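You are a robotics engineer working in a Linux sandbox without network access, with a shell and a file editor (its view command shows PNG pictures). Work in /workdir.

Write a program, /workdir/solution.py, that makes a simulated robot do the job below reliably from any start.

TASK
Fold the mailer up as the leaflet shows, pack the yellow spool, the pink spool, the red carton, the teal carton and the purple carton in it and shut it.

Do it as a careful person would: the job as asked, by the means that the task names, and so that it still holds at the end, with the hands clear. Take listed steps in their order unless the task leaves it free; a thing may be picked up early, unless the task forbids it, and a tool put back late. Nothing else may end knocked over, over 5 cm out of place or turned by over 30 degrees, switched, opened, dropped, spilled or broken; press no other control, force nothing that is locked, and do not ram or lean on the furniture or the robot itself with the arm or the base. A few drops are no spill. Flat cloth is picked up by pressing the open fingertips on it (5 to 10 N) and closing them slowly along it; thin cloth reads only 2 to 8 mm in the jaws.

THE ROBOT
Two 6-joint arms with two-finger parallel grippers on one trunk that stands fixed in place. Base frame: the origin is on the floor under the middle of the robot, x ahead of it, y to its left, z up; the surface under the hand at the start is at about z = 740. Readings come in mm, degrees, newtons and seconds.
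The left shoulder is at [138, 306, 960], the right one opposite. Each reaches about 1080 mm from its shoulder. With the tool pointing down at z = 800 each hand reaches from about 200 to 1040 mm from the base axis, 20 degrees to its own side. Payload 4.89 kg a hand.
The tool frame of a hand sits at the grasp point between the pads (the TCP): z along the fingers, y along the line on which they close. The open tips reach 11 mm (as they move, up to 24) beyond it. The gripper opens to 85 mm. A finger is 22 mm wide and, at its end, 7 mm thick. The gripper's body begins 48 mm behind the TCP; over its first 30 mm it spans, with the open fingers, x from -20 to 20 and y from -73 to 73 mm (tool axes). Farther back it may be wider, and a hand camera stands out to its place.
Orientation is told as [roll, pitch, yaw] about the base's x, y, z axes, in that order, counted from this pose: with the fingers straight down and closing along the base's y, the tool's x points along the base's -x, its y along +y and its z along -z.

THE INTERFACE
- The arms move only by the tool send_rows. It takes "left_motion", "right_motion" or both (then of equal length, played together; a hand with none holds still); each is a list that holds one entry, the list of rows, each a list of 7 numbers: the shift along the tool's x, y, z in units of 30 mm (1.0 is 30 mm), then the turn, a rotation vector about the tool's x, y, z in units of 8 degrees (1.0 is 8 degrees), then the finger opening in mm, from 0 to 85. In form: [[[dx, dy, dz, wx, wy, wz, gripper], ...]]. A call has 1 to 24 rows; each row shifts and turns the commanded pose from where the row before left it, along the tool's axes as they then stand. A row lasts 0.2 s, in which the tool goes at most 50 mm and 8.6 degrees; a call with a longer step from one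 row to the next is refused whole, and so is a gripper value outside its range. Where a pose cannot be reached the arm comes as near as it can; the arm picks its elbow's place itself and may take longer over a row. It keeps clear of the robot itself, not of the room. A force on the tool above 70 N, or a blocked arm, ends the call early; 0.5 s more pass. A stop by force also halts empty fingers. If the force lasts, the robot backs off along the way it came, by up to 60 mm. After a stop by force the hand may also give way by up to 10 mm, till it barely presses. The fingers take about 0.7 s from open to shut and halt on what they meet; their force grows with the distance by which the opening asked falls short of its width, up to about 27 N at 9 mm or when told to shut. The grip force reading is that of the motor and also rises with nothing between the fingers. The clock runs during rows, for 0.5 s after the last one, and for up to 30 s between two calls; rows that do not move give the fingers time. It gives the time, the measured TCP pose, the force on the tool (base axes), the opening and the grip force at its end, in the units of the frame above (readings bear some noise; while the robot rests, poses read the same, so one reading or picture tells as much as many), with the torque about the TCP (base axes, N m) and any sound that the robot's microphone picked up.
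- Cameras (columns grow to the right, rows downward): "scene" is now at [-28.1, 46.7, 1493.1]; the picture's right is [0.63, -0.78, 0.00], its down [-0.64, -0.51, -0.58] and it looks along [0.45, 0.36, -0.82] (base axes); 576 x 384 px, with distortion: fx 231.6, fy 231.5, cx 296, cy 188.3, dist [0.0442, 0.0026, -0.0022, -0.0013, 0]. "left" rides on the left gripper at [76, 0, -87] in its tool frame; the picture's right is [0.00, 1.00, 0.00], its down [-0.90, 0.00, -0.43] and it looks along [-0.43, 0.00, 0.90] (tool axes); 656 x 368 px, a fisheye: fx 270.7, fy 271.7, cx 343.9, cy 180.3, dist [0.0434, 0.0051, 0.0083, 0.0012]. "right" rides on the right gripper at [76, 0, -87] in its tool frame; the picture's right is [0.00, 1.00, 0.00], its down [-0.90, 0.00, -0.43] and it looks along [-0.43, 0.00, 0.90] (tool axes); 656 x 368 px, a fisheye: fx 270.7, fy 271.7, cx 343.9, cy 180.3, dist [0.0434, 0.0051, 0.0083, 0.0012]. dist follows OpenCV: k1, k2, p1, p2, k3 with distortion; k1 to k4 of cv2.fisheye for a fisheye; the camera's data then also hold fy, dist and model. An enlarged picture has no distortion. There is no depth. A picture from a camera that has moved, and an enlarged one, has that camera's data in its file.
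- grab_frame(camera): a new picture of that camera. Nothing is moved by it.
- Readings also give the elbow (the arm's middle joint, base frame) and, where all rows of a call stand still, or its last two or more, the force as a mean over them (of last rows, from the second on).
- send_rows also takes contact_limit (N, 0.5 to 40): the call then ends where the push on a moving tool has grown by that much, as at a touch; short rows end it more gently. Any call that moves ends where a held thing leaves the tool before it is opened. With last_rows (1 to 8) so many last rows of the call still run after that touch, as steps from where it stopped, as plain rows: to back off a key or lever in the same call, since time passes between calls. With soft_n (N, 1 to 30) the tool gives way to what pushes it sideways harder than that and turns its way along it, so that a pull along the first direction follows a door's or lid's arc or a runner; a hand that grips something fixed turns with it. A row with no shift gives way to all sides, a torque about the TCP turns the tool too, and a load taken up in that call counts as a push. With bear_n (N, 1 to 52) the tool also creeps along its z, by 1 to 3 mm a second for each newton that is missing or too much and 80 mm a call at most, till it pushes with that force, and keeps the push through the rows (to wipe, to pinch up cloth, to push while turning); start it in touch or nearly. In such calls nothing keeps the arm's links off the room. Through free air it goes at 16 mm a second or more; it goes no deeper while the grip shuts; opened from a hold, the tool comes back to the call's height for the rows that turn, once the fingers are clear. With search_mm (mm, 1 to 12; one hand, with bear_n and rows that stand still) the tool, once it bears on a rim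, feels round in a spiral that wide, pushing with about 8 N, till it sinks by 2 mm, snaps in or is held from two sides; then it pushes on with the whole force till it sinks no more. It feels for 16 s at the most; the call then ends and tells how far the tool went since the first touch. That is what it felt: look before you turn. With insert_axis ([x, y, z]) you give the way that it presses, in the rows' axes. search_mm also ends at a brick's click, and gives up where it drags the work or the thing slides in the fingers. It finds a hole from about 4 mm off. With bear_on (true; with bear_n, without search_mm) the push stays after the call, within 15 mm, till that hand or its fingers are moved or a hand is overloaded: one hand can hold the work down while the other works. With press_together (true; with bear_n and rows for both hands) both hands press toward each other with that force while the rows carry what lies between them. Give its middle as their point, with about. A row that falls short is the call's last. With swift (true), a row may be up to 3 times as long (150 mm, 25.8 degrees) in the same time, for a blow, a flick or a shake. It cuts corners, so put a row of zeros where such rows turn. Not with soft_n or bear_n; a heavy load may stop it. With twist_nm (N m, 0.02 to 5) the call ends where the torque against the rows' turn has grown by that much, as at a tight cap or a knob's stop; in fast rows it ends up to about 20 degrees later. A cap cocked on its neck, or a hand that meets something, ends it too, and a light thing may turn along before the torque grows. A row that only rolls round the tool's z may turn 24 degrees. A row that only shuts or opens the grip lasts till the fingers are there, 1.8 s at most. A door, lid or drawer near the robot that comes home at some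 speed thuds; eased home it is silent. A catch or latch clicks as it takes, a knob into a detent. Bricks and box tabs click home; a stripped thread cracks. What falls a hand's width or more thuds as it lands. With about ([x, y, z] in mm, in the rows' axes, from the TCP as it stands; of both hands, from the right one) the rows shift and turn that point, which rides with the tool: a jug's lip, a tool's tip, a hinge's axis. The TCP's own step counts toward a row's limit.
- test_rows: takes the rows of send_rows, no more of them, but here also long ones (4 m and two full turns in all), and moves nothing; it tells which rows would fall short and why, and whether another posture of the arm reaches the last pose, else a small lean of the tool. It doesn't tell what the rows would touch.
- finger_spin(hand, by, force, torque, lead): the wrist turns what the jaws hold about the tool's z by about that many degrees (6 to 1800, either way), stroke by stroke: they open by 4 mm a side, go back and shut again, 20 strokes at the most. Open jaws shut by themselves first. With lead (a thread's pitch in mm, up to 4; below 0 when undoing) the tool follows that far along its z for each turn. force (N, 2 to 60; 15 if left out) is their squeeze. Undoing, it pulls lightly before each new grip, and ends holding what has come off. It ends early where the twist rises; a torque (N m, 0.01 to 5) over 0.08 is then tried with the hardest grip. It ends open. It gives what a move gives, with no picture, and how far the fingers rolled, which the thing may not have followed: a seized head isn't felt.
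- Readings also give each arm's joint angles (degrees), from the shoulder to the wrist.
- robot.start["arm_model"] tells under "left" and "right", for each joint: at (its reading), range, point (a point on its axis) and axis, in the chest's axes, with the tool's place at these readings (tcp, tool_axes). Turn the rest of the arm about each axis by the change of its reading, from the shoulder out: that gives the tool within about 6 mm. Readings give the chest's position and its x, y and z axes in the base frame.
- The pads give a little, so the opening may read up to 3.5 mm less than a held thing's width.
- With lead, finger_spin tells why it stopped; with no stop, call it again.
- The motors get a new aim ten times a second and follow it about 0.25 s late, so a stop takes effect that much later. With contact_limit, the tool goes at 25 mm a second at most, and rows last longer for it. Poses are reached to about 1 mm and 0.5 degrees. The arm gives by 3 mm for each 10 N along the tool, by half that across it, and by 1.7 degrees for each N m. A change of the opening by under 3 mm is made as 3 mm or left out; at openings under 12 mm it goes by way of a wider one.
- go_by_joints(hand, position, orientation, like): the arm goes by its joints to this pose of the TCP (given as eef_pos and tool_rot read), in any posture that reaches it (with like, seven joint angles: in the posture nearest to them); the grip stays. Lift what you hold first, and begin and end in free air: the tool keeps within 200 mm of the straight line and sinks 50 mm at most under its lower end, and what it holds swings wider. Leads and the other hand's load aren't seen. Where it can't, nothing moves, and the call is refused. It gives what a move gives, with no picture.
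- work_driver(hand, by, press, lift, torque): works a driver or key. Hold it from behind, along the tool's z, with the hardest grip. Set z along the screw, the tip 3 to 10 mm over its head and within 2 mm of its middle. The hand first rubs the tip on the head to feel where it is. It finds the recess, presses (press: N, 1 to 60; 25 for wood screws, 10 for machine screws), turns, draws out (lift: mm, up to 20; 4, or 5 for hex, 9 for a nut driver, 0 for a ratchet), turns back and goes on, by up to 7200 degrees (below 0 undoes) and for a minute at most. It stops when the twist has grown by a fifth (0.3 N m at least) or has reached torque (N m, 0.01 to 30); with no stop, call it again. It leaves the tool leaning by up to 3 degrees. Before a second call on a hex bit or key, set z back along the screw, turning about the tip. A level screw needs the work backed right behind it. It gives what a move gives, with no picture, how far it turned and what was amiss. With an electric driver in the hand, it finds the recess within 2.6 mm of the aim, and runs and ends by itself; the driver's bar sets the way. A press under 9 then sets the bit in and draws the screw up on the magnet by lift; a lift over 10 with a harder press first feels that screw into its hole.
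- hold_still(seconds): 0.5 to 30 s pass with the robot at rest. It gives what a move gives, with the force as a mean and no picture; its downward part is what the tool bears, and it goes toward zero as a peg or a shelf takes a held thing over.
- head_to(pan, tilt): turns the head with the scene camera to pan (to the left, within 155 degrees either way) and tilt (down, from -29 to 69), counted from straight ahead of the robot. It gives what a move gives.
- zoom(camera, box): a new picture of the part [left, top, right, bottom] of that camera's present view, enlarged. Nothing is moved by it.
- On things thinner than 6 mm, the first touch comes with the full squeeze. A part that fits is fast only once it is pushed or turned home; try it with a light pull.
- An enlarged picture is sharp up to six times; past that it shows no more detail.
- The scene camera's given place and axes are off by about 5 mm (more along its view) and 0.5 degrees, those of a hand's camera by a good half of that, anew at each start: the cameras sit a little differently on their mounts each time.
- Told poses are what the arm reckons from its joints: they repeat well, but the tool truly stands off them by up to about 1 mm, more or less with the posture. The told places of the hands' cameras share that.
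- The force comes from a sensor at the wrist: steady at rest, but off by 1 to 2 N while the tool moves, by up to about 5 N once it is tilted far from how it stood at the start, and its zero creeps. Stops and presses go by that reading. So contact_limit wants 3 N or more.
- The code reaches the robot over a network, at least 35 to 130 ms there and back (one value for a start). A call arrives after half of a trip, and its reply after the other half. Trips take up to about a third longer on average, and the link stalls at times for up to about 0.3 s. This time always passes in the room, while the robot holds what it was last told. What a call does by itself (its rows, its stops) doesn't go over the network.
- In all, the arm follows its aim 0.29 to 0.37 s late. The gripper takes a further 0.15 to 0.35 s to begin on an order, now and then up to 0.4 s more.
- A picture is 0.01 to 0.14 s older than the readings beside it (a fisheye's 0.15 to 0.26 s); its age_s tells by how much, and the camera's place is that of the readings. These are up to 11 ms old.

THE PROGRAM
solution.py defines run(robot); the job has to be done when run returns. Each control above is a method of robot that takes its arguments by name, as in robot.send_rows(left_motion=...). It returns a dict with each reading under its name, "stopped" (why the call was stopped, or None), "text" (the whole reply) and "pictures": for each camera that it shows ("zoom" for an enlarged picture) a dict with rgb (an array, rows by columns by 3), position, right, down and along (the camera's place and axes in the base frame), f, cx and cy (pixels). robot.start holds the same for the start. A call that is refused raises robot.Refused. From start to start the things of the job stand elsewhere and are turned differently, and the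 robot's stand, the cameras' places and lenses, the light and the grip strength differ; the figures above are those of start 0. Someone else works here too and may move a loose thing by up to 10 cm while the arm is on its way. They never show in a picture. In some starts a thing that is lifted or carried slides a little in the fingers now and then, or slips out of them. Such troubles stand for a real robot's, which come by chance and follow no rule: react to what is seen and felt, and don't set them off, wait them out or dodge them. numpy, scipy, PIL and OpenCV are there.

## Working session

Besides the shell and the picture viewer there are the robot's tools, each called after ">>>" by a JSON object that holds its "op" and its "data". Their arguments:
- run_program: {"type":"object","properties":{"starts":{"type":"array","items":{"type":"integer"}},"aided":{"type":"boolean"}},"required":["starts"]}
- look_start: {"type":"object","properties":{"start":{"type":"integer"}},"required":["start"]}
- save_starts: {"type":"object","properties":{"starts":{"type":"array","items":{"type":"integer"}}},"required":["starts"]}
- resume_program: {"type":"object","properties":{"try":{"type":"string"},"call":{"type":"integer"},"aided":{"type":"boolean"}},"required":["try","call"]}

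Start 0 reads:
time_s: 0.0
left_eef_pos: [387.3, 479.8, 1030.1]
left_tool_rot: [0.0, 0.0, 0.0]
left_ft_force: [0.0, 0.0, 0.0]
left_wrist_torque: [0.0, 0.0, 0.0]
left_gripper_width: 85.1
left_gripper_force: 0.1
left_joint angles: [-34.2, -25.2, 0.0, 125.8, 100.6, 89.9, -34.2]
left_elbow: [-86.0, 313.0, 1345.0]
right_eef_pos: [473.1, 30.9, 1004.1]
right_tool_rot: [0.0, 0.0, 0.0]
right_ft_force: [0.0, 0.0, 0.0]
right_wrist_torque: [0.0, 0.0, 0.0]
right_gripper_width: 85.1
right_gripper_force: 0.1
right_joint angles: [34.9, 16.9, 0.0, 91.0, 107.9, 90.0, 34.8]
right_elbow: [158.1, -344.0, 1367.1]
chest position: [0.1, -0.0, 959.9]
chest axes: [[1.0, 0.0, 0.0], [0.0, 1.0, 0.0], [0.0, 0.0, 1.0]]
head pan, tilt: [38.9, 54.7]
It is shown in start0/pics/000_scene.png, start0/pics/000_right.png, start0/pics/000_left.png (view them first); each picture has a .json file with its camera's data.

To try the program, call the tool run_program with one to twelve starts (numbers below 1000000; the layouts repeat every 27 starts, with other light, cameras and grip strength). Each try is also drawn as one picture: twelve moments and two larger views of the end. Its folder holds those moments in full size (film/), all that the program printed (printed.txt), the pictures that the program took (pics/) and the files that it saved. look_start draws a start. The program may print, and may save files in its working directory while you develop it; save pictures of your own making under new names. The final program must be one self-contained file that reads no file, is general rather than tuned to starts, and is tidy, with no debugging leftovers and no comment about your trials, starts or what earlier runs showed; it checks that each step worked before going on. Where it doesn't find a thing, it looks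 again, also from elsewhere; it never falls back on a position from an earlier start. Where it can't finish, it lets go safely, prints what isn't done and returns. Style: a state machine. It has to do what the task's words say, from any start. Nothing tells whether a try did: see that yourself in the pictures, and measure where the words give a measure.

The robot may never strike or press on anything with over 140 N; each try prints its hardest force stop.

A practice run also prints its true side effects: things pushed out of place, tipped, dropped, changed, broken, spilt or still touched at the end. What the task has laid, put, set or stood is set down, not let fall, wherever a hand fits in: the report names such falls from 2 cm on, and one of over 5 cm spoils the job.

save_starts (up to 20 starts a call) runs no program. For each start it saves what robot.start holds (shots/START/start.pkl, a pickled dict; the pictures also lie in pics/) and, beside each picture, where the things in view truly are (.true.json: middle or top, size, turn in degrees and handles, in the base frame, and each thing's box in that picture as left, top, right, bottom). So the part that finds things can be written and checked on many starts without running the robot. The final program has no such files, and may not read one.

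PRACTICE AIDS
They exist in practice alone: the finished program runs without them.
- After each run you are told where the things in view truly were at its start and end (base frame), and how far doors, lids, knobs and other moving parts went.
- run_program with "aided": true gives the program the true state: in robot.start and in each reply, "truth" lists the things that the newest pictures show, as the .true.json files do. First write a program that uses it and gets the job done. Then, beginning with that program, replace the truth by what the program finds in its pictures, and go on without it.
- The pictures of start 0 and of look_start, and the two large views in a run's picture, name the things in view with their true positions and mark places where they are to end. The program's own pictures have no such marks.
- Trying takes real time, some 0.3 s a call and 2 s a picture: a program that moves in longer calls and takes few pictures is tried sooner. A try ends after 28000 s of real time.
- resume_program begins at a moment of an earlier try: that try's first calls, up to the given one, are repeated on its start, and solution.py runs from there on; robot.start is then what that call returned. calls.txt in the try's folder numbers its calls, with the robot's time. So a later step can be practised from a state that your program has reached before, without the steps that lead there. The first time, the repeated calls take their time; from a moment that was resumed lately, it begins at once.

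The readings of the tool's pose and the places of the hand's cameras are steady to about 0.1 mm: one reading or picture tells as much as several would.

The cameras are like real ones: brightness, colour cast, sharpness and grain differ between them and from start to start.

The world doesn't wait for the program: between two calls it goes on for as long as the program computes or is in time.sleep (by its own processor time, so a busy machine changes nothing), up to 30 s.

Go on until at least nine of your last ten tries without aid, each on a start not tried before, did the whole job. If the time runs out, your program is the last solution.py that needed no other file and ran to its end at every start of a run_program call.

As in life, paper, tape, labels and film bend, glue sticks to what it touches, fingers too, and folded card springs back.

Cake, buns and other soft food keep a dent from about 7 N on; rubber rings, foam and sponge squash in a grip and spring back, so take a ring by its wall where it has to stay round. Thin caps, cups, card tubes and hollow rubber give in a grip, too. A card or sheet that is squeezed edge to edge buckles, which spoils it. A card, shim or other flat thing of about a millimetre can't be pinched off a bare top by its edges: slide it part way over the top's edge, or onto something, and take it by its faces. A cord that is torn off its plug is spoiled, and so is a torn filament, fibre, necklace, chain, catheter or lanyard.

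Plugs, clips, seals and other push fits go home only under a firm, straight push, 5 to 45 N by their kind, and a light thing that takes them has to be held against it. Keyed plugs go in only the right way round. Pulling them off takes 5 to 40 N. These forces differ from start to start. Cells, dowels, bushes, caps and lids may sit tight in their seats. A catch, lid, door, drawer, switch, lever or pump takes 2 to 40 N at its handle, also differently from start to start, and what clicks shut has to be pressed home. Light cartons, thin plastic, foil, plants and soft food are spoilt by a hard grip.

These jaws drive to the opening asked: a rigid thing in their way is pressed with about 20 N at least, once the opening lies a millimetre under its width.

```bash
cd /workdir; ls -laR . | head -50; cat start0/pics/*.json; nproc; free -g; python3 -c "import cv2, numpy, scipy; print(cv2.__version__, numpy.__version__, scipy.__version__)"; python3 --version
```

```text
.:
total 16
drwxr-xr-x  4 agent agent 4096 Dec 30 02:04 .
drwxr-xr-x 22 root  root  4096 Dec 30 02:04 ..
drwxr-xr-x  2 agent agent 4096 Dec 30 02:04 pics
drwxr-xr-x  3 agent agent 4096 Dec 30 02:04 start0

./pics:
total 8
drwxr-xr-x 2 agent agent 4096 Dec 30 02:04 .
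drwxr-xr-x 4 agent agent 4096 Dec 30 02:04 ..

./start0:
total 12
drwxr-xr-x 3 agent agent 4096 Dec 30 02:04 .
drwxr-xr-x 4 agent agent 4096 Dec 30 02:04 ..
drwxr-xr-x 2 agent agent 4096 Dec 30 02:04 pics

./start0/pics:
total 976
drwxr-xr-x 2 agent agent   4096 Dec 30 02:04 .
drwxr-xr-x 3 agent agent   4096 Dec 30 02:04 ..
-rw-r--r-- 1 agent agent    265 Jan  1  1970 000_left.json
-rw-r--r-- 1 agent agent 338516 Jan  1  1970 000_left.png
-rw-r--r-- 1 agent agent    267 Jan  1  1970 000_right.json
-rw-r--r-- 1 agent agent 333705 Jan  1  1970 000_right.png
-rw-r--r-- 1 agent agent    274 Jan  1  1970 000_scene.json
-rw-r--r-- 1 agent agent 301481 Jan  1  1970 000_scene.png
{"position": [310.3, 479.9, 1117.3], "right": [-0.0005, 1.0, 0.0], "down": [0.9033, 0.0004, 0.4292], "along": [0.4292, 0.0003, -0.9033], "f": 270.7, "cx": 343.9, "cy": 180.3, "fy": 271.7, "dist": [0.0434, 0.0051, 0.0083, 0.0012], "model": "fisheye", "age_s": 0.185}{"position": [395.7, 30.1, 1090.9], "right": [-0.0004, 1.0, 0.0008], "down": [0.9035, 0.0001, 0.4286], "along": [0.4286, 0.0009, -0.9035], "f": 270.7, "cx": 343.9, "cy": 180.3, "fy": 271.7, "dist": [0.0434, 0.0051, 0.0083, 0.0012], "model": "fisheye", "age_s": 0.171}{"position": [-28.1, 46.7, 1493.1], "right": [0.6273, -0.7787, 0.0], "down": [-0.6359, -0.5123, -0.5772], "along": [0.4495, 0.3621, -0.8166], "f": 231.6, "cx": 296.0, "cy": 188.3, "fy": 231.5, "dist": [0.0442, 0.0026, -0.0022, -0.0013, 0], "model": "radial", "age_s": 0.035}2
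               total        used        free      shared  buff/cache   available
Mem:               3           0           3           0           0           3
Swap:              0           0           0
4.12.0 2.3.5 1.16.1
Python 3.13.15
```

View /workdir/start0/pics/000_scene.png

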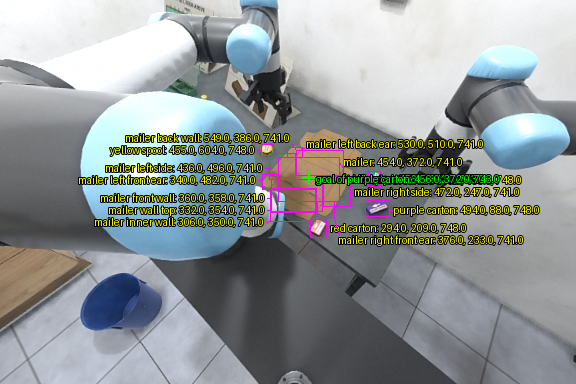

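View /workdir/start0/pics/000_right.png

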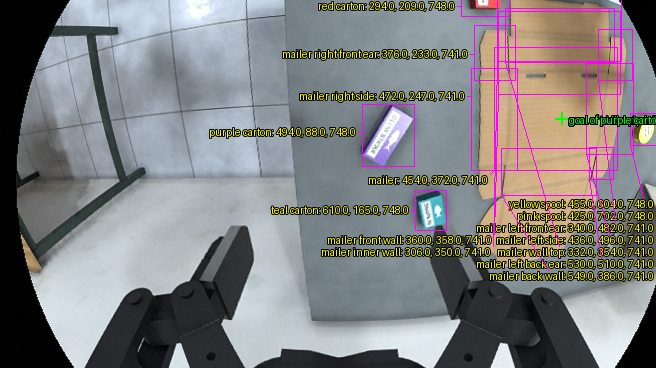

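View /workdir/start0/pics/000_left.png

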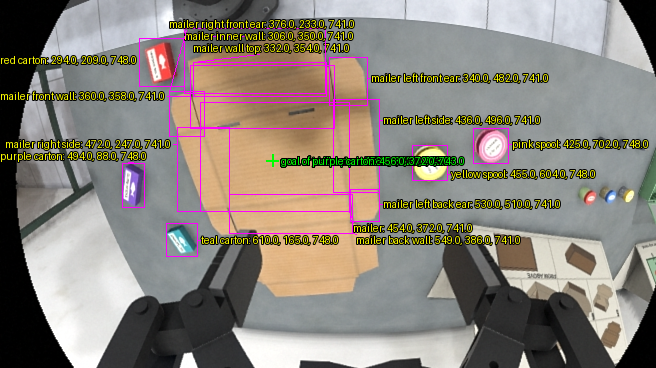

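>>> {"op": "save_starts", "data": {"starts": [0,1,2,3,4,5,6,7,8,9,10,11,12,13]}}

```text
shots/0: start.pkl, pics/000_scene.true.json, pics/000_right.true.json, pics/000_left.true.json
shots/1: start.pkl, pics/000_scene.true.json, pics/000_right.true.json, pics/000_left.true.json
shots/2: start.pkl, pics/000_scene.true.json, pics/000_right.true.json, pics/000_left.true.json
shots/3: start.pkl, pics/000_scene.true.json, pics/000_right.true.json, pics/000_left.true.json
shots/4: start.pkl, pics/000_scene.true.json, pics/000_right.true.json, pics/000_left.true.json
shots/5: start.pkl, pics/000_scene.true.json, pics/000_right.true.json, pics/000_left.true.json
shots/6: start.pkl, pics/000_scene.true.json, pics/000_right.true.json, pics/000_left.true.json
shots/7: start.pkl, pics/000_scene.true.json, pics/000_right.true.json, pics/000_left.true.json
shots/8: start.pkl, pics/000_scene.true.json, pics/000_right.true.json, pics/000_left.true.json
shots/9: start.pkl, pics/000_scene.true.json, pics/000_right.true.json, pics/000_left.true.json
shots/10: start.pkl, pics/000_scene.true.json, pics/000_right.true.json, pics/000_left.true.json
shots/11: start.pkl, pics/000_scene.true.json, pics/000_right.true.json, pics/000_left.true.json
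shots/12: start.pkl, pics/000_scene.true.json, pics/000_right.true.json, pics/000_left.true.json
shots/13: start.pkl, pics/000_scene.true.json, pics/000_right.true.json, pics/000_left.true.json
```

>>> {"op": "save_starts", "data": {"starts": [14,15,16,17,18,19,20,21,22,23,24,25,26]}}

```text
shots/14: start.pkl, pics/000_scene.true.json, pics/000_right.true.json, pics/000_left.true.json
shots/15: start.pkl, pics/000_scene.true.json, pics/000_right.true.json, pics/000_left.true.json
shots/16: start.pkl, pics/000_scene.true.json, pics/000_right.true.json, pics/000_left.true.json
shots/17: start.pkl, pics/000_scene.true.json, pics/000_right.true.json, pics/000_left.true.json
shots/18: start.pkl, pics/000_scene.true.json, pics/000_right.true.json, pics/000_left.true.json
shots/19: start.pkl, pics/000_scene.true.json, pics/000_right.true.json, pics/000_left.true.json
shots/20: start.pkl, pics/000_scene.true.json, pics/000_right.true.json, pics/000_left.true.json
shots/21: start.pkl, pics/000_scene.true.json, pics/000_right.true.json, pics/000_left.true.json
shots/22: start.pkl, pics/000_scene.true.json, pics/000_right.true.json, pics/000_left.true.json
shots/23: start.pkl, pics/000_scene.true.json, pics/000_right.true.json, pics/000_left.true.json
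shots/24: start.pkl, pics/000_scene.true.json, pics/000_right.true.json, pics/000_left.true.json
shots/25: start.pkl, pics/000_scene.true.json, pics/000_right.true.json, pics/000_left.true.json
shots/26: start.pkl, pics/000_scene.true.json, pics/000_right.true.json, pics/000_left.true.json
```

```bash
cd /workdir; python3 -c "
import json,pickle
d=json.load(open('shots/0/pics/000_left.true.json'))
print(type(d))
if isinstance(d,dict):
    for k,v in d.items():
        if isinstance(v,list):
            print(k)
            for x in v: print('  ',x)
        else: print(k,v)
else:
    for x in d: print(x)
s=pickle.load(open('shots/0/start.pkl','rb'))
for k,v in s.items():
    if k=='pictures':
        for c,p in v.items(): print(c,{a:(b if a!='rgb' else b.shape) for a,b in p.items()})
    else: print(k,v)
"; ls shots/0/pics
```

```text
<class 'dict'>
time_s 0.0
things
   {'name': 'mailer', 'centre': [454.0, 372.0, 741.0], 'size': [203.0, 143.0, 3.0], 'yaw': -82.0, 'tilt': 0, 'foot_top_z': [740.0, 743.0], 'box': [200, 102, 349, 211]}
   {'name': 'yellow spool', 'centre': [455.0, 604.0, 748.0], 'size': [50.0, 50.0, 17.0], 'yaw': 29.0, 'tilt': 0, 'foot_top_z': [740.0, 757.0], 'box': [412, 145, 447, 180]}
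   {'name': 'mailer inside', 'top': [456.0, 372.0, 743.0], 'size': [176.0, 106.0], 'yaw': -82.0}
   {'name': 'pink spool', 'centre': [425.0, 702.0, 748.0], 'size': [50.0, 50.0, 17.0], 'yaw': 138.0, 'tilt': 0, 'foot_top_z': [740.0, 757.0], 'box': [473, 128, 508, 163]}
   {'name': 'red carton', 'centre': [294.0, 209.0, 748.0], 'size': [52.0, 36.0, 17.0], 'yaw': 8.0, 'tilt': 0, 'foot_top_z': [740.0, 757.0], 'box': [139, 38, 184, 86]}
   {'name': 'teal carton', 'centre': [610.0, 165.0, 748.0], 'size': [52.0, 36.0, 17.0], 'yaw': 18.0, 'tilt': 0, 'foot_top_z': [740.0, 757.0], 'box': [166, 223, 197, 256]}
   {'name': 'purple carton', 'centre': [494.0, 88.0, 748.0], 'size': [75.0, 32.0, 17.0], 'yaw': -29.0, 'tilt': 0, 'foot_top_z': [740.0, 757.0], 'box': [122, 163, 144, 207]}
   {'name': 'mailer left front ear', 'centre': [340.0, 482.0, 741.0], 'handles': [[319.0, 469.0, 741.0]], 'moves': 'turns', 'axis': [-0.14, 0.99, 0.0], 'pivot': [369.0, 487.0, 741.0], 'now': -0.0, 'shut_open': [90.0, 0.0], 'box': [329, 57, 367, 105]}
   {'name': 'mailer left side', 'centre': [436.0, 496.0, 741.0], 'moves': 'turns', 'axis': [0.99, 0.14, 0.0], 'pivot': [440.0, 472.0, 741.0], 'now': 0.0, 'shut_open': [90.0, 0.0], 'box': [333, 99, 379, 192]}
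   {'name': 'mailer front wall', 'centre': [360.0, 358.0, 741.0], 'moves': 'turns', 'axis': [-0.14, 0.99, 0.0], 'pivot': [383.0, 361.0, 741.0], 'now': -0.0, 'shut_open': [90.0, 0.0], 'box': [190, 65, 334, 128]}
   {'name': 'mailer wall top', 'centre': [332.0, 354.0, 741.0], 'moves': 'turns', 'axis': [-0.14, 0.99, 0.0], 'pivot': [336.0, 354.0, 741.0], 'now': -0.0, 'shut_open': [90.0, 0.0], 'box': [193, 62, 326, 96]}
   {'name': 'mailer left back ear', 'centre': [530.0, 510.0, 741.0], 'handles': [[552.0, 503.0, 741.0]], 'moves': 'turns', 'axis': [0.14, -0.99, 0.0], 'pivot': [504.0, 506.0, 741.0], 'now': 0.0, 'shut_open': [90.0, 0.0], 'box': [350, 189, 379, 221]}
   {'name': 'mailer inner wall', 'centre': [306.0, 350.0, 741.0], 'handles': [[290.0, 348.0, 741.0]], 'moves': 'turns', 'axis': [-0.14, 0.99, 0.0], 'pivot': [329.0, 353.0, 741.0], 'now': -0.0, 'shut_open': [90.0, 0.0], 'box': [184, 28, 325, 93]}
   {'name': 'mailer right side', 'centre': [472.0, 247.0, 741.0], 'moves': 'turns', 'axis': [-0.99, -0.14, 0.0], 'pivot': [469.0, 271.0, 741.0], 'now': 0.0, 'shut_open': [90.0, 0.0], 'box': [177, 127, 229, 211]}
   {'name': 'mailer back wall', 'centre': [549.0, 386.0, 741.0], 'moves': 'turns', 'axis': [0.14, -0.99, 0.0], 'pivot': [525.0, 382.0, 741.0], 'now': -0.0, 'shut_open': [90.0, 0.0], 'box': [229, 194, 352, 233]}
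   {'name': 'mailer right front ear', 'centre': [376.0, 233.0, 741.0], 'handles': [[353.0, 234.0, 741.0]], 'moves': 'turns', 'axis': [-0.14, 0.99, 0.0], 'pivot': [405.0, 237.0, 741.0], 'now': -0.0, 'shut_open': [90.0, 0.0], 'box': [169, 91, 204, 136]}
stopped None
text time_s: 0.0
left_eef_pos: [387.3, 479.8, 1030.1]
left_tool_rot: [0.0, 0.0, 0.0]
left_ft_force: [0.0, 0.0, 0.0]
left_wrist_torque: [0.0, 0.0, 0.0]
left_gripper_width: 85.1
left_gripper_force: 0.1
left_joint angles: [-34.2, -25.2, 0.0, 125.8, 100.6, 89.9, -34.2]
left_elbow: [-86.0, 313.0, 1345.0]
right_eef_pos: [473.1, 30.9, 1004.1]
right_tool_rot: [0.0, 0.0, 0.0]
right_ft_force: [0.0, 0.0, 0.0]
right_wrist_torque: [0.0, 0.0, 0.0]
right_gripper_width: 85.1
right_gripper_force: 0.1
right_joint angles: [34.9, 16.9, 0.0, 91.0, 107.9, 90.0, 34.8]
right_elbow: [158.1, -344.0, 1367.1]
chest position: [0.1, -0.0, 959.9]
chest axes: [[1.0, 0.0, 0.0], [0.0, 1.0, 0.0], [0.0, 0.0, 1.0]]
head pan, tilt: [38.9, 54.7]
time_s 0.0
left_eef_pos [387.3, 479.8, 1030.1]
left_tool_rot [0.0, 0.0, 0.0]
left_ft_force [0.0, 0.0, 0.0]
left_wrist_torque [0.0, 0.0, 0.0]
left_gripper_width 85.1
left_gripper_force 0.1
left_joint angles [-34.2, -25.2, 0.0, 125.8, 100.6, 89.9, -34.2]
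left_elbow [-86.0, 313.0, 1345.0]
right_eef_pos [473.1, 30.9, 1004.1]
right_tool_rot [0.0, 0.0, 0.0]
right_ft_force [0.0, 0.0, 0.0]
right_wrist_torque [0.0, 0.0, 0.0]
right_gripper_width 85.1
right_gripper_force 0.1
right_joint angles [34.9, 16.9, 0.0, 91.0, 107.9, 90.0, 34.8]
right_elbow [158.1, -344.0, 1367.1]
chest position [0.1, -0.0, 959.9]
chest axes [[1.0, 0.0, 0.0], [0.0, 1.0, 0.0], [0.0, 0.0, 1.0]]
head pan, tilt [38.9, 54.7]
scene {'position': array([ -28.1,   46.7, 1493.1]), 'right': array([ 0.6273, -0.7787,  0.    ]), 'down': array([-0.6359, -0.5123, -0.5772]), 'along': array([ 0.4495,  0.3621, -0.8166]), 'f': 231.6, 'cx': 296.0, 'cy': 188.3, 'fy': 231.5, 'dist': array([ 0.0442,  0.0026, -0.0022, -0.0013,  0.    ]), 'model': 'radial', 'age_s': 0.035, 'rgb': (384, 576, 3)}
right {'position': array([ 395.7,   30.1, 1090.9]), 'right': array([-4.e-04,  1.e+00,  8.e-04]), 'down': array([9.035e-01, 1.000e-04, 4.286e-01]), 'along': array([ 4.286e-01,  9.000e-04, -9.035e-01]), 'f': 270.7, 'cx': 343.9, 'cy': 180.3, 'fy': 271.7, 'dist': array([0.0434, 0.0051, 0.0083, 0.0012]), 'model': 'fisheye', 'age_s': 0.171, 'rgb': (368, 656, 3)}
left {'position': array([ 310.3,  479.9, 1117.3]), 'right': array([-5.e-04,  1.e+00,  0.e+00]), 'down': array([9.033e-01, 4.000e-04, 4.292e-01]), 'along': array([ 4.292e-01,  3.000e-04, -9.033e-01]), 'f': 270.7, 'cx': 343.9, 'cy': 180.3, 'fy': 271.7, 'dist': array([0.0434, 0.0051, 0.0083, 0.0012]), 'model': 'fisheye', 'age_s': 0.185, 'rgb': (368, 656, 3)}
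arm_model {'left': {'at': [-34.19, -25.17, 0.0, 125.82, 100.64, 89.95, -34.17], 'range': [[-170.0, 170.0], [-95.0, 112.0], [0.0, 0.0], [2.0, 164.0], [-66.0, 273.0], [-170.0, 170.0], [-175.0, 175.0]], 'point': [[60.0, 420.0, 0.0], [137.6, 305.9, 0.0], [137.6, 305.9, 0.0], [-85.6, 312.6, 384.6], [233.1, 529.1, 312.2], [304.4, 424.1, 312.2], [387.2, 480.2, 212.2]], 'axis': [[0.0, 0.0, -1.0], [-0.562, 0.8272, 0.0], [0.0, 0.0, 0.0], [-0.562, 0.8272, 0.0], [0.562, -0.8272, 0.0], [0.8272, 0.562, 0.0], [-0.0005, 0.0008, 1.0]], 'slides': [False, False, False, False, False, False, False], 'tcp': [387.3, 480.1, 70.2], 'tool_axes': [[-1.0, -0.0004, -0.0005], [-0.0004, 1.0, -0.0008], [0.0005, -0.0008, -1.0]]}, 'right': {'at': [34.86, 16.93, 0.0, 90.96, 107.88, 90.01, 34.84], 'range': [[-170.0, 170.0], [-95.0, 112.0], [0.0, 0.0], [2.0, 164.0], [-66.0, 273.0], [-170.0, 170.0], [-175.0, 175.0]], 'point': [[60.0, -420.0, 0.0], [-18.9, -306.8, 0.0], [-18.9, -306.8, 0.0], [157.5, -343.5, 406.6], [463.6, -130.3, 286.2], [391.1, -26.1, 286.2], [473.1, 31.1, 186.2]], 'axis': [[0.0, 0.0, 1.0], [-0.5716, 0.8205, 0.0], [0.0, 0.0, 0.0], [-0.5716, 0.8205, 0.0], [0.5716, -0.8205, 0.0], [-0.8205, -0.5716, 0.0001], [0.0, -0.0002, -1.0]], 'slides': [False, False, False, False, False, False, False], 'tcp': [473.1, 31.0, 44.1], 'tool_axes': [[-1.0, -0.0004, 0.0], [-0.0004, 1.0, -0.0002], [0.0, -0.0002, -1.0]]}}
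000_left.json
000_left.png
000_left.true.json
000_right.json
000_right.png
000_right.true.json
000_scene.json
000_scene.png
000_scene.true.json
```

View /workdir/shots/0/pics/000_left.png

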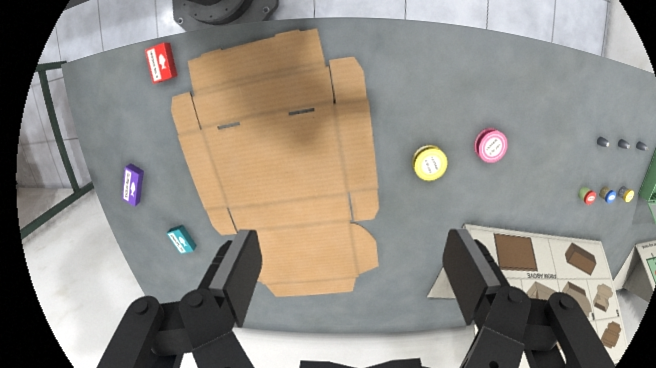

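```bash
cd /workdir; mkdir -p dev; cat > dev/ov.py <<'E'
import json,pickle,numpy as np,cv2
for s in range(27):
    T={}
    for c in ['scene','left','right']:
        for t in json.load(open(f'shots/{s}/pics/000_{c}.true.json'))['things']: T[t['name']]=t
    st=pickle.load(open(f'shots/{s}/start.pkl','rb'))
    print(s,'L',st['left_eef_pos'],'R',st['right_eef_pos'],st['chest position'],st['head pan, tilt'])
    for k,t in T.items():
        if 'size' in t: print('    ',k,t.get('centre',t.get('top')),t['size'],t['yaw'])
    print('   parts:',[k[7:] for k,t in T.items() if 'size' not in t])
for c in ['left','right','scene']:
  for g in range(3):
    ims=[cv2.imread(f'shots/{s}/pics/000_{c}.png') for s in range(g*9,g*9+9)]
    cv2.imwrite(f'dev/ov_{c}_{g}.png',np.vstack([np.hstack(ims[i*3:i*3+3]) for i in range(3)]))
E
python3 dev/ov.py
```

```text
0 L [387.3, 479.8, 1030.1] R [473.1, 30.9, 1004.1] [0.1, -0.0, 959.9] [38.9, 54.7]
     mailer [454.0, 372.0, 741.0] [203.0, 143.0, 3.0] -82.0
     yellow spool [455.0, 604.0, 748.0] [50.0, 50.0, 17.0] 29.0
     mailer inside [456.0, 372.0, 743.0] [176.0, 106.0] -82.0
     pink spool [425.0, 702.0, 748.0] [50.0, 50.0, 17.0] 138.0
     red carton [294.0, 209.0, 748.0] [52.0, 36.0, 17.0] 8.0
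     teal carton [610.0, 165.0, 748.0] [52.0, 36.0, 17.0] 18.0
     purple carton [494.0, 88.0, 748.0] [75.0, 32.0, 17.0] -29.0
   parts: ['left front ear', 'left side', 'front wall', 'wall top', 'left back ear', 'inner wall', 'right side', 'back wall', 'right front ear']
1 L [576.3, 180.3, 1045.7] R [633.7, -462.7, 1021.0] [-0.0, 0.0, 960.0] [-11.5, 51.5]
     mailer [646.0, -77.0, 741.0] [203.0, 143.0, 3.0] -149.0
     yellow spool [834.0, 93.0, 748.0] [50.0, 50.0, 17.0] -141.0
     mailer inside [647.0, -79.0, 743.0] [176.0, 106.0] -149.0
     pink spool [747.0, 142.0, 748.0] [50.0, 50.0, 17.0] -74.0
     red carton [392.0, -172.0, 748.0] [52.0, 36.0, 17.0] -146.0
     teal carton [480.0, -215.0, 748.0] [52.0, 36.0, 17.0] 124.0
     purple carton [436.0, -350.0, 748.0] [75.0, 32.0, 17.0] -161.0
   parts: ['right lid wing', 'inner wall', 'wall top', 'left front ear', 'front wall', 'lid flap', 'right back ear', 'lid', 'witch rocker']
2 L [616.0, 227.7, 1022.6] R [612.8, -243.4, 1012.3] [-0.0, -0.0, 960.0] [5.4, 54.1]
     mailer [673.0, 45.0, 741.0] [203.0, 143.0, 3.0] -137.0
     yellow spool [812.0, 258.0, 748.0] [50.0, 50.0, 17.0] -116.0
     mailer inside [674.0, 44.0, 743.0] [176.0, 106.0] -137.0
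     pink spool [952.0, 188.0, 748.0] [50.0, 50.0, 17.0] -91.0
     red carton [299.0, -112.0, 748.0] [52.0, 36.0, 17.0] -108.0
     teal carton [452.0, -68.0, 748.0] [52.0, 36.0, 17.0] 93.0
     purple carton [641.0, -209.0, 748.0] [75.0, 32.0, 17.0] 85.0
   parts: ['inner wall', 'left front ear', 'wall top', 'right lid wing', 'front wall', 'right back ear', 'left side', 'right side', 'right front ear']
3 L [611.0, 234.0, 1072.5] R [653.4, -269.8, 994.0] [0.0, -0.1, 959.9] [-0.9, 47.5]
     mailer [724.0, 4.0, 741.0] [203.0, 143.0, 3.0] -153.0
     yellow spool [818.0, 252.0, 748.0] [50.0, 50.0, 17.0] -46.0
     mailer inside [725.0, 2.0, 743.0] [176.0, 106.0] -153.0
     pink spool [977.0, 226.0, 748.0] [50.0, 50.0, 17.0] 34.0
     red carton [639.0, -323.0, 748.0] [52.0, 36.0, 17.0] 168.0
     teal carton [488.0, -58.0, 748.0] [52.0, 36.0, 17.0] 88.0
     purple carton [593.0, -181.0, 748.0] [75.0, 32.0, 17.0] 99.0
   parts: ['right lid wing', 'right back ear', 'lid', 'lid flap', 'back wall', 'right side', 'inner wall', 'wall top', 'front wall']
4 L [702.0, 271.1, 1032.6] R [618.5, -281.5, 1048.3] [0.0, -0.1, 959.8] [1.5, 47.5]
     mailer [756.0, 4.0, 741.0] [203.0, 143.0, 3.0] -139.0
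     yellow spool [863.0, 243.0, 748.0] [50.0, 50.0, 17.0] -143.0
     mailer inside [757.0, 3.0, 743.0] [176.0, 106.0] -139.0
     pink spool [912.0, 129.0, 748.0] [50.0, 50.0, 17.0] 154.0
     red carton [513.0, -62.0, 748.0] [52.0, 36.0, 17.0] 120.0
     teal carton [549.0, -212.0, 748.0] [52.0, 36.0, 17.0] -93.0
     purple carton [688.0, -280.0, 748.0] [75.0, 32.0, 17.0] 43.0
   parts: ['left front ear', 'inner wall', 'wall top', 'right back ear', 'front wall', 'right lid wing', 'right side', 'left side', 'right front ear']
5 L [207.5, 922.8, 1049.1] R [560.8, 1.6, 1004.9] [-0.0, 0.1, 960.0] [26.7, 47.8]
     mailer [427.0, 375.0, 741.0] [203.0, 143.0, 3.0] -94.0
     yellow spool [429.0, 692.0, 748.0] [50.0, 50.0, 17.0] 7.0
     mailer inside [429.0, 375.0, 743.0] [176.0, 106.0] -94.0
     pink spool [294.0, 643.0, 748.0] [50.0, 50.0, 17.0] -54.0
     red carton [362.0, 133.0, 748.0] [52.0, 36.0, 17.0] 16.0
     teal carton [453.0, 112.0, 748.0] [52.0, 36.0, 17.0] -51.0
     purple carton [691.0, 163.0, 748.0] [75.0, 32.0, 17.0] 179.0
     bell sinker [405.0, 1100.0, 753.0] [16.0, 16.0, 27.0] -90.0
     red bead pot [515.0, 960.0, 753.0] [28.0, 28.0, 26.0] -90.0
     blue swivel pot [515.0, 1030.0, 753.0] [28.0, 28.0, 26.0] -90.0
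   parts: ['right back ear', 'right lid wing', 'right side', 'right front ear']
6 L [676.2, 313.1, 1023.6] R [666.5, -325.4, 1014.6] [0.0, -0.1, 960.1] [-1.5, 52.4]
     mailer [627.0, 62.0, 741.0] [203.0, 143.0, 3.0] -165.0
     yellow spool [792.0, 367.0, 748.0] [50.0, 50.0, 17.0] -139.0
     mailer inside [628.0, 60.0, 743.0] [176.0, 106.0] -165.0
     pink spool [854.0, 192.0, 748.0] [50.0, 50.0, 17.0] -43.0
     red carton [441.0, -212.0, 748.0] [52.0, 36.0, 17.0] -17.0
     teal carton [683.0, -278.0, 748.0] [52.0, 36.0, 17.0] -64.0
     purple carton [411.0, -52.0, 748.0] [75.0, 32.0, 17.0] -95.0
   parts: ['lid flap', 'left front ear', 'inner wall', 'wall top', 'front wall', 'right lid wing', 'lid', 'left side', 'left lid wing']
7 L [658.8, 303.7, 1065.4] R [525.0, -195.1, 1079.6] [-0.1, -0.1, 960.1] [-0.7, 51.6]
     mailer [592.0, 5.0, 741.0] [203.0, 143.0, 3.0] -106.0
     yellow spool [690.0, 252.0, 748.0] [50.0, 50.0, 17.0] 87.0
     mailer inside [593.0, 4.0, 743.0] [176.0, 106.0] -106.0
     pink spool [618.0, 339.0, 748.0] [50.0, 50.0, 17.0] -31.0
     red carton [456.0, -227.0, 748.0] [52.0, 36.0, 17.0] -123.0
     teal carton [597.0, -313.0, 748.0] [52.0, 36.0, 17.0] 172.0
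     purple carton [727.0, -289.0, 748.0] [75.0, 32.0, 17.0] 61.0
     leaflet [864.0, 358.0, 873.0] [420.0, 193.0, 265.0] -86.0
     red bead pot [615.0, 510.0, 753.0] [28.0, 28.0, 26.0] -90.0
   parts: ['right side', 'right front ear', 'right back ear', 'left side', 'left front ear', 'left back ear', 'right lid wing']
8 L [521.0, 606.0, 1002.2] R [558.8, 31.0, 1075.2] [0.1, -0.1, 960.1] [36.4, 59.0]
     mailer [399.0, 426.0, 741.0] [203.0, 143.0, 3.0] -93.0
     yellow spool [316.0, 686.0, 748.0] [50.0, 50.0, 17.0] -153.0
     mailer inside [400.0, 426.0, 743.0] [176.0, 106.0] -93.0
     pink spool [414.0, 646.0, 748.0] [50.0, 50.0, 17.0] -96.0
     red carton [429.0, 120.0, 748.0] [52.0, 36.0, 17.0] 171.0
     teal carton [552.0, 79.0, 748.0] [52.0, 36.0, 17.0] -72.0
     purple carton [658.0, 245.0, 748.0] [75.0, 32.0, 17.0] 34.0
     leaflet [701.0, 817.0, 873.0] [420.0, 193.0, 265.0] -93.0
   parts: ['left back ear', 'left lid wing', 'left side', 'back wall', 'lid', 'left front ear', 'lid flap', 'front wall']
9 L [534.9, 166.9, 1065.3] R [657.0, -372.4, 1031.3] [-0.0, -0.1, 960.1] [-8.3, 51.1]
     mailer [722.0, -98.0, 741.0] [203.0, 143.0, 3.0] -112.0
     yellow spool [734.0, 134.0, 748.0] [50.0, 50.0, 17.0] 34.0
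     mailer inside [723.0, -99.0, 743.0] [176.0, 106.0] -112.0
     pink spool [786.0, 273.0, 748.0] [50.0, 50.0, 17.0] -106.0
     red carton [417.0, -195.0, 748.0] [52.0, 36.0, 17.0] -58.0
     teal carton [429.0, -308.0, 748.0] [52.0, 36.0, 17.0] -12.0
     purple carton [473.0, -83.0, 748.0] [75.0, 32.0, 17.0] 134.0
   parts: ['right side', 'right back ear', 'right front ear', 'right lid wing', 'left front ear', 'witch rocker', 'inner wall', 'wall top', 'back wall']
10 L [627.1, 200.3, 1040.5] R [547.8, -266.0, 1044.9] [-0.0, 0.0, 959.9] [0.7, 51.1]
     mailer [621.0, 28.0, 741.0] [203.0, 143.0, 3.0] -140.0
     yellow spool [764.0, 200.0, 748.0] [50.0, 50.0, 17.0] 169.0
     mailer inside [622.0, 27.0, 743.0] [176.0, 106.0] -140.0
     pink spool [869.0, 21.0, 748.0] [50.0, 50.0, 17.0] -126.0
     red carton [511.0, -176.0, 748.0] [52.0, 36.0, 17.0] -129.0
     teal carton [431.0, -98.0, 748.0] [52.0, 36.0, 17.0] 134.0
     purple carton [675.0, -332.0, 748.0] [75.0, 32.0, 17.0] 163.0
   parts: ['left front ear', 'wall top', 'inner wall', 'front wall', 'left side', 'right lid wing', 'right back ear', 'right side', 'left back ear']
11 L [671.1, 340.5, 1035.1] R [532.6, -173.6, 1060.2] [-0.0, 0.1, 960.0] [2.2, 51.5]
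     mailer [720.0, 13.0, 741.0] [203.0, 143.0, 3.0] -117.0
     yellow spool [813.0, 201.0, 748.0] [50.0, 50.0, 17.0] 133.0
     mailer inside [721.0, 12.0, 743.0] [176.0, 106.0] -117.0
     pink spool [893.0, 162.0, 748.0] [50.0, 50.0, 17.0] -3.0
     red carton [387.0, -73.0, 748.0] [52.0, 36.0, 17.0] -57.0
     teal carton [450.0, -23.0, 748.0] [52.0, 36.0, 17.0] -153.0
     purple carton [509.0, -191.0, 748.0] [75.0, 32.0, 17.0] -143.0
   parts: ['left front ear', 'right front ear', 'right side', 'left side', 'right back ear', 'inner wall', 'wall top', 'front wall', 'left back ear']
12 L [413.1, 629.4, 1077.7] R [470.8, 58.4, 1004.4] [-0.2, -0.1, 960.0] [23.2, 51.6]
     mailer [587.0, 353.0, 741.0] [203.0, 143.0, 3.0] -54.0
     yellow spool [507.0, 595.0, 748.0] [50.0, 50.0, 17.0] -47.0
     mailer inside [588.0, 354.0, 743.0] [176.0, 106.0] -54.0
     pink spool [371.0, 529.0, 748.0] [50.0, 50.0, 17.0] -120.0
     red carton [579.0, 55.0, 748.0] [52.0, 36.0, 17.0] -107.0
     teal carton [431.0, 72.0, 748.0] [52.0, 36.0, 17.0] 156.0
     purple carton [758.0, 126.0, 748.0] [75.0, 32.0, 17.0] -62.0
   parts: ['right front ear', 'inner wall', 'wall top', 'front wall', 'right side', 'left side', 'left back ear', 'left front ear', 'left lid wing']
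13 L [688.3, 328.9, 1024.8] R [641.9, -320.9, 996.7] [0.1, 0.0, 959.9] [-1.7, 50.1]
     mailer [704.0, -7.0, 741.0] [203.0, 143.0, 3.0] -134.0
     yellow spool [965.0, 265.0, 748.0] [50.0, 50.0, 17.0] 64.0
     mailer inside [705.0, -8.0, 743.0] [176.0, 106.0] -134.0
     pink spool [854.0, 248.0, 748.0] [50.0, 50.0, 17.0] 90.0
     red carton [436.0, -21.0, 748.0] [52.0, 36.0, 17.0] 25.0
     teal carton [478.0, -113.0, 748.0] [52.0, 36.0, 17.0] 70.0
     purple carton [420.0, -201.0, 748.0] [75.0, 32.0, 17.0] -24.0
   parts: ['right lid wing', 'right back ear', 'left front ear', 'right side', 'lid', 'inner wall', 'back wall', 'lid flap', 'wall top']
14 L [599.3, 257.2, 1002.5] R [536.1, -342.4, 1047.9] [0.3, -0.0, 959.9] [3.1, 58.2]
     mailer [426.0, 31.0, 741.0] [203.0, 143.0, 3.0] -87.0
     yellow spool [546.0, 274.0, 748.0] [50.0, 50.0, 17.0] 2.0
     mailer inside [428.0, 31.0, 743.0] [176.0, 106.0] -87.0
     pink spool [309.0, 229.0, 748.0] [50.0, 50.0, 17.0] -6.0
     red carton [454.0, -235.0, 748.0] [52.0, 36.0, 17.0] -16.0
     teal carton [366.0, -307.0, 748.0] [52.0, 36.0, 17.0] 8.0
     purple carton [548.0, -317.0, 748.0] [75.0, 32.0, 17.0] 27.0
     leaflet [776.0, 353.0, 873.0] [420.0, 193.0, 265.0] -92.0
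     red bead pot [515.0, 510.0, 753.0] [28.0, 28.0, 26.0] -90.0
   parts: ['left lid wing', 'left back ear', 'left side', 'lid', 'back wall', 'lid flap', 'left front ear']
15 L [679.5, 365.6, 1046.4] R [510.6, -231.2, 1043.0] [-0.0, 0.1, 960.1] [-0.7, 50.6]
     mailer [675.0, 67.0, 741.0] [203.0, 143.0, 3.0] 17.0
     yellow spool [833.0, 251.0, 748.0] [50.0, 50.0, 17.0] 171.0
     mailer inside [674.0, 68.0, 743.0] [176.0, 106.0] 17.0
     pink spool [895.0, 195.0, 748.0] [50.0, 50.0, 17.0] 71.0
     red carton [456.0, -34.0, 748.0] [52.0, 36.0, 17.0] -164.0
     teal carton [620.0, -204.0, 748.0] [52.0, 36.0, 17.0] 4.0
     purple carton [407.0, -76.0, 748.0] [75.0, 32.0, 17.0] -47.0
   parts: ['lid flap', 'right lid wing', 'lid', 'left front ear', 'right back ear', 'back wall', 'left lid wing', 'inner wall', 'left side']
16 L [579.4, 218.0, 1051.3] R [556.7, -210.2, 992.5] [-0.0, 0.1, 960.0] [-0.9, 50.4]
     mailer [688.0, 102.0, 741.0] [203.0, 143.0, 3.0] -168.0
     yellow spool [829.0, 326.0, 748.0] [50.0, 50.0, 17.0] 63.0
     mailer inside [689.0, 100.0, 743.0] [176.0, 106.0] -168.0
     pink spool [886.0, 237.0, 748.0] [50.0, 50.0, 17.0] 164.0
     red carton [536.0, -312.0, 748.0] [52.0, 36.0, 17.0] 178.0
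     teal carton [418.0, 47.0, 748.0] [52.0, 36.0, 17.0] 143.0
     purple carton [609.0, -249.0, 748.0] [75.0, 32.0, 17.0] -73.0
   parts: ['right lid wing', 'right front ear', 'lid flap', 'right back ear', 'wall top', 'inner wall', 'front wall', 'lid', 'right side']
17 L [631.4, 270.9, 995.7] R [530.5, -182.9, 1039.9] [0.0, 0.0, 960.0] [-3.6, 49.5]
     mailer [683.0, 115.0, 741.0] [203.0, 143.0, 3.0] -144.0
     yellow spool [915.0, 289.0, 748.0] [50.0, 50.0, 17.0] -120.0
     mailer inside [684.0, 113.0, 743.0] [176.0, 106.0] -144.0
     pink spool [784.0, 394.0, 748.0] [50.0, 50.0, 17.0] 141.0
     red carton [613.0, -133.0, 748.0] [52.0, 36.0, 17.0] -149.0
     teal carton [489.0, -74.0, 748.0] [52.0, 36.0, 17.0] 80.0
     purple carton [538.0, -299.0, 748.0] [75.0, 32.0, 17.0] -10.0
   parts: ['inner wall', 'wall top', 'front wall', 'left front ear', 'left side', 'right front ear', 'right side', 'right back ear', 'right lid wing']
18 L [379.6, 530.0, 1005.6] R [560.1, 19.3, 1046.8] [-0.0, -0.0, 959.9] [32.0, 52.8]
     mailer [459.0, 306.0, 741.0] [203.0, 143.0, 3.0] -86.0
     yellow spool [375.0, 648.0, 748.0] [50.0, 50.0, 17.0] -83.0
     mailer inside [461.0, 306.0, 743.0] [176.0, 106.0] -86.0
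     pink spool [503.0, 623.0, 748.0] [50.0, 50.0, 17.0] -151.0
     red carton [471.0, 1.0, 748.0] [52.0, 36.0, 17.0] 123.0
     teal carton [429.0, 100.0, 748.0] [52.0, 36.0, 17.0] -44.0
     purple carton [619.0, 100.0, 748.0] [75.0, 32.0, 17.0] -152.0
   parts: ['left front ear', 'left side', 'left back ear', 'right back ear', 'front wall', 'wall top', 'right side', 'inner wall', 'right lid wing']
19 L [207.6, 920.5, 1055.4] R [560.3, 3.6, 1007.3] [0.0, -0.0, 960.0] [43.3, 49.9]
     mailer [623.0, 449.0, 741.0] [203.0, 143.0, 3.0] 107.0
     yellow spool [326.0, 707.0, 748.0] [50.0, 50.0, 17.0] -3.0
     mailer inside [622.0, 449.0, 743.0] [176.0, 106.0] 107.0
     pink spool [403.0, 662.0, 748.0] [50.0, 50.0, 17.0] -170.0
     red carton [638.0, 97.0, 748.0] [52.0, 36.0, 17.0] 147.0
     teal carton [328.0, 235.0, 748.0] [52.0, 36.0, 17.0] 91.0
     purple carton [608.0, 208.0, 748.0] [75.0, 32.0, 17.0] 128.0
     bell sinker [405.0, 1100.0, 753.0] [16.0, 16.0, 27.0] -90.0
     red bead pot [515.0, 960.0, 753.0] [28.0, 28.0, 26.0] -90.0
     blue swivel pot [515.0, 1030.0, 753.0] [28.0, 28.0, 26.0] -90.0
   parts: ['left lid wing', 'left back ear', 'left side']
20 L [609.3, 392.6, 1061.9] R [533.2, -173.7, 1027.0] [0.1, -0.0, 960.1] [5.0, 51.6]
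     mailer [681.0, 124.0, 741.0] [203.0, 143.0, 3.0] -132.0
     yellow spool [789.0, 344.0, 748.0] [50.0, 50.0, 17.0] 162.0
     mailer inside [682.0, 122.0, 743.0] [176.0, 106.0] -132.0
     pink spool [953.0, 248.0, 748.0] [50.0, 50.0, 17.0] 19.0
     red carton [510.0, -73.0, 748.0] [52.0, 36.0, 17.0] 112.0
     teal carton [348.0, -33.0, 748.0] [52.0, 36.0, 17.0] -21.0
     purple carton [639.0, -119.0, 748.0] [75.0, 32.0, 17.0] -159.0
   parts: ['right back ear', 'left front ear', 'right side', 'inner wall', 'right lid wing', 'wall top', 'front wall', 'right front ear', 'left side']
21 L [699.5, 252.2, 1009.1] R [576.6, -351.5, 1037.3] [-0.0, 0.2, 960.0] [-1.3, 50.0]
     mailer [694.0, -53.0, 741.0] [203.0, 143.0, 3.0] -128.0
     yellow spool [907.0, 35.0, 748.0] [50.0, 50.0, 17.0] -155.0
     mailer inside [695.0, -54.0, 743.0] [176.0, 106.0] -128.0
     pink spool [817.0, 191.0, 748.0] [50.0, 50.0, 17.0] 136.0
     red carton [444.0, -71.0, 748.0] [52.0, 36.0, 17.0] -97.0
     teal carton [473.0, -277.0, 748.0] [52.0, 36.0, 17.0] 106.0
     purple carton [539.0, -218.0, 748.0] [75.0, 32.0, 17.0] -178.0
   parts: ['left front ear', 'left side', 'right back ear', 'right side', 'inner wall', 'right lid wing', 'wall top', 'front wall', 'right front ear']
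22 L [378.3, 531.0, 1037.7] R [472.8, 41.8, 1001.4] [-0.1, -0.1, 960.0] [29.0, 52.1]
     mailer [635.0, 385.0, 741.0] [203.0, 143.0, 3.0] 61.0
     yellow spool [376.0, 691.0, 748.0] [50.0, 50.0, 17.0] 107.0
     mailer inside [633.0, 386.0, 743.0] [176.0, 106.0] 61.0
     pink spool [589.0, 645.0, 748.0] [50.0, 50.0, 17.0] -84.0
     red carton [372.0, 273.0, 748.0] [52.0, 36.0, 17.0] 180.0
     teal carton [576.0, 102.0, 748.0] [52.0, 36.0, 17.0] 97.0
     purple carton [397.0, 158.0, 748.0] [75.0, 32.0, 17.0] 63.0
   parts: ['lid flap', 'lid', 'right lid wing', 'left lid wing', 'back wall', 'left side', 'left front ear', 'right back ear', 'left back ear']
23 L [517.4, 215.1, 1068.2] R [716.5, -344.6, 982.2] [-0.0, -0.1, 959.9] [3.0, 46.4]
     mailer [776.0, 58.0, 741.0] [203.0, 143.0, 3.0] -159.0
     yellow spool [983.0, 252.0, 748.0] [50.0, 50.0, 17.0] -49.0
     mailer inside [776.0, 57.0, 743.0] [176.0, 106.0] -159.0
     pink spool [834.0, 255.0, 748.0] [50.0, 50.0, 17.0] 116.0
     red carton [553.0, -198.0, 748.0] [52.0, 36.0, 17.0] -24.0
     teal carton [533.0, -53.0, 748.0] [52.0, 36.0, 17.0] 162.0
     purple carton [627.0, -153.0, 748.0] [75.0, 32.0, 17.0] -162.0
   parts: ['right lid wing', 'lid flap', 'lid', 'right front ear', 'right back ear', 'inner wall', 'wall top', 'front wall', 'back wall']
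24 L [668.6, 404.4, 990.5] R [535.3, -166.2, 1053.7] [-0.0, -0.0, 960.1] [-2.7, 47.1]
     mailer [759.0, 49.0, 741.0] [203.0, 143.0, 3.0] -148.0
     yellow spool [975.0, 292.0, 748.0] [50.0, 50.0, 17.0] -32.0
     mailer inside [760.0, 47.0, 743.0] [176.0, 106.0] -148.0
     pink spool [869.0, 309.0, 748.0] [50.0, 50.0, 17.0] 115.0
     red carton [504.0, -26.0, 748.0] [52.0, 36.0, 17.0] 44.0
     teal carton [759.0, -300.0, 748.0] [52.0, 36.0, 17.0] 88.0
     purple carton [599.0, -134.0, 748.0] [75.0, 32.0, 17.0] 145.0
   parts: ['inner wall', 'wall top', 'left front ear', 'right back ear', 'right side', 'front wall', 'right lid wing', 'right front ear', 'left side']
25 L [490.9, 570.5, 1024.4] R [468.6, 73.5, 1047.4] [-0.0, 0.0, 960.0] [28.1, 54.2]
     mailer [563.0, 372.0, 741.0] [203.0, 143.0, 3.0] -108.0
     yellow spool [468.0, 620.0, 748.0] [50.0, 50.0, 17.0] 17.0
     mailer inside [565.0, 372.0, 743.0] [176.0, 106.0] -108.0
     pink spool [338.0, 664.0, 748.0] [50.0, 50.0, 17.0] 172.0
     red carton [327.0, 181.0, 748.0] [52.0, 36.0, 17.0] -95.0
     teal carton [489.0, 127.0, 748.0] [52.0, 36.0, 17.0] 80.0
     purple carton [553.0, 50.0, 748.0] [75.0, 32.0, 17.0] 73.0
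   parts: ['left front ear', 'left side', 'wall top', 'inner wall', 'front wall', 'right side', 'left back ear', 'right back ear', 'right front ear']
26 L [643.7, 298.5, 1007.5] R [616.3, -337.2, 986.0] [-0.2, 0.0, 960.0] [-2.4, 49.6]
     mailer [693.0, -156.0, 741.0] [203.0, 143.0, 3.0] 151.0
     yellow spool [890.0, 164.0, 748.0] [50.0, 50.0, 17.0] -114.0
     mailer inside [692.0, -158.0, 743.0] [176.0, 106.0] 151.0
     pink spool [766.0, 142.0, 748.0] [50.0, 50.0, 17.0] 90.0
     red carton [536.0, 93.0, 748.0] [52.0, 36.0, 17.0] -142.0
     teal carton [441.0, -175.0, 748.0] [52.0, 36.0, 17.0] -171.0
     purple carton [462.0, -53.0, 748.0] [75.0, 32.0, 17.0] 131.0
   parts: ['lid', 'lid flap', 'left lid wing', 'back wall', 'right lid wing', 'left back ear', 'right back ear', 'left side', 'right side']
```

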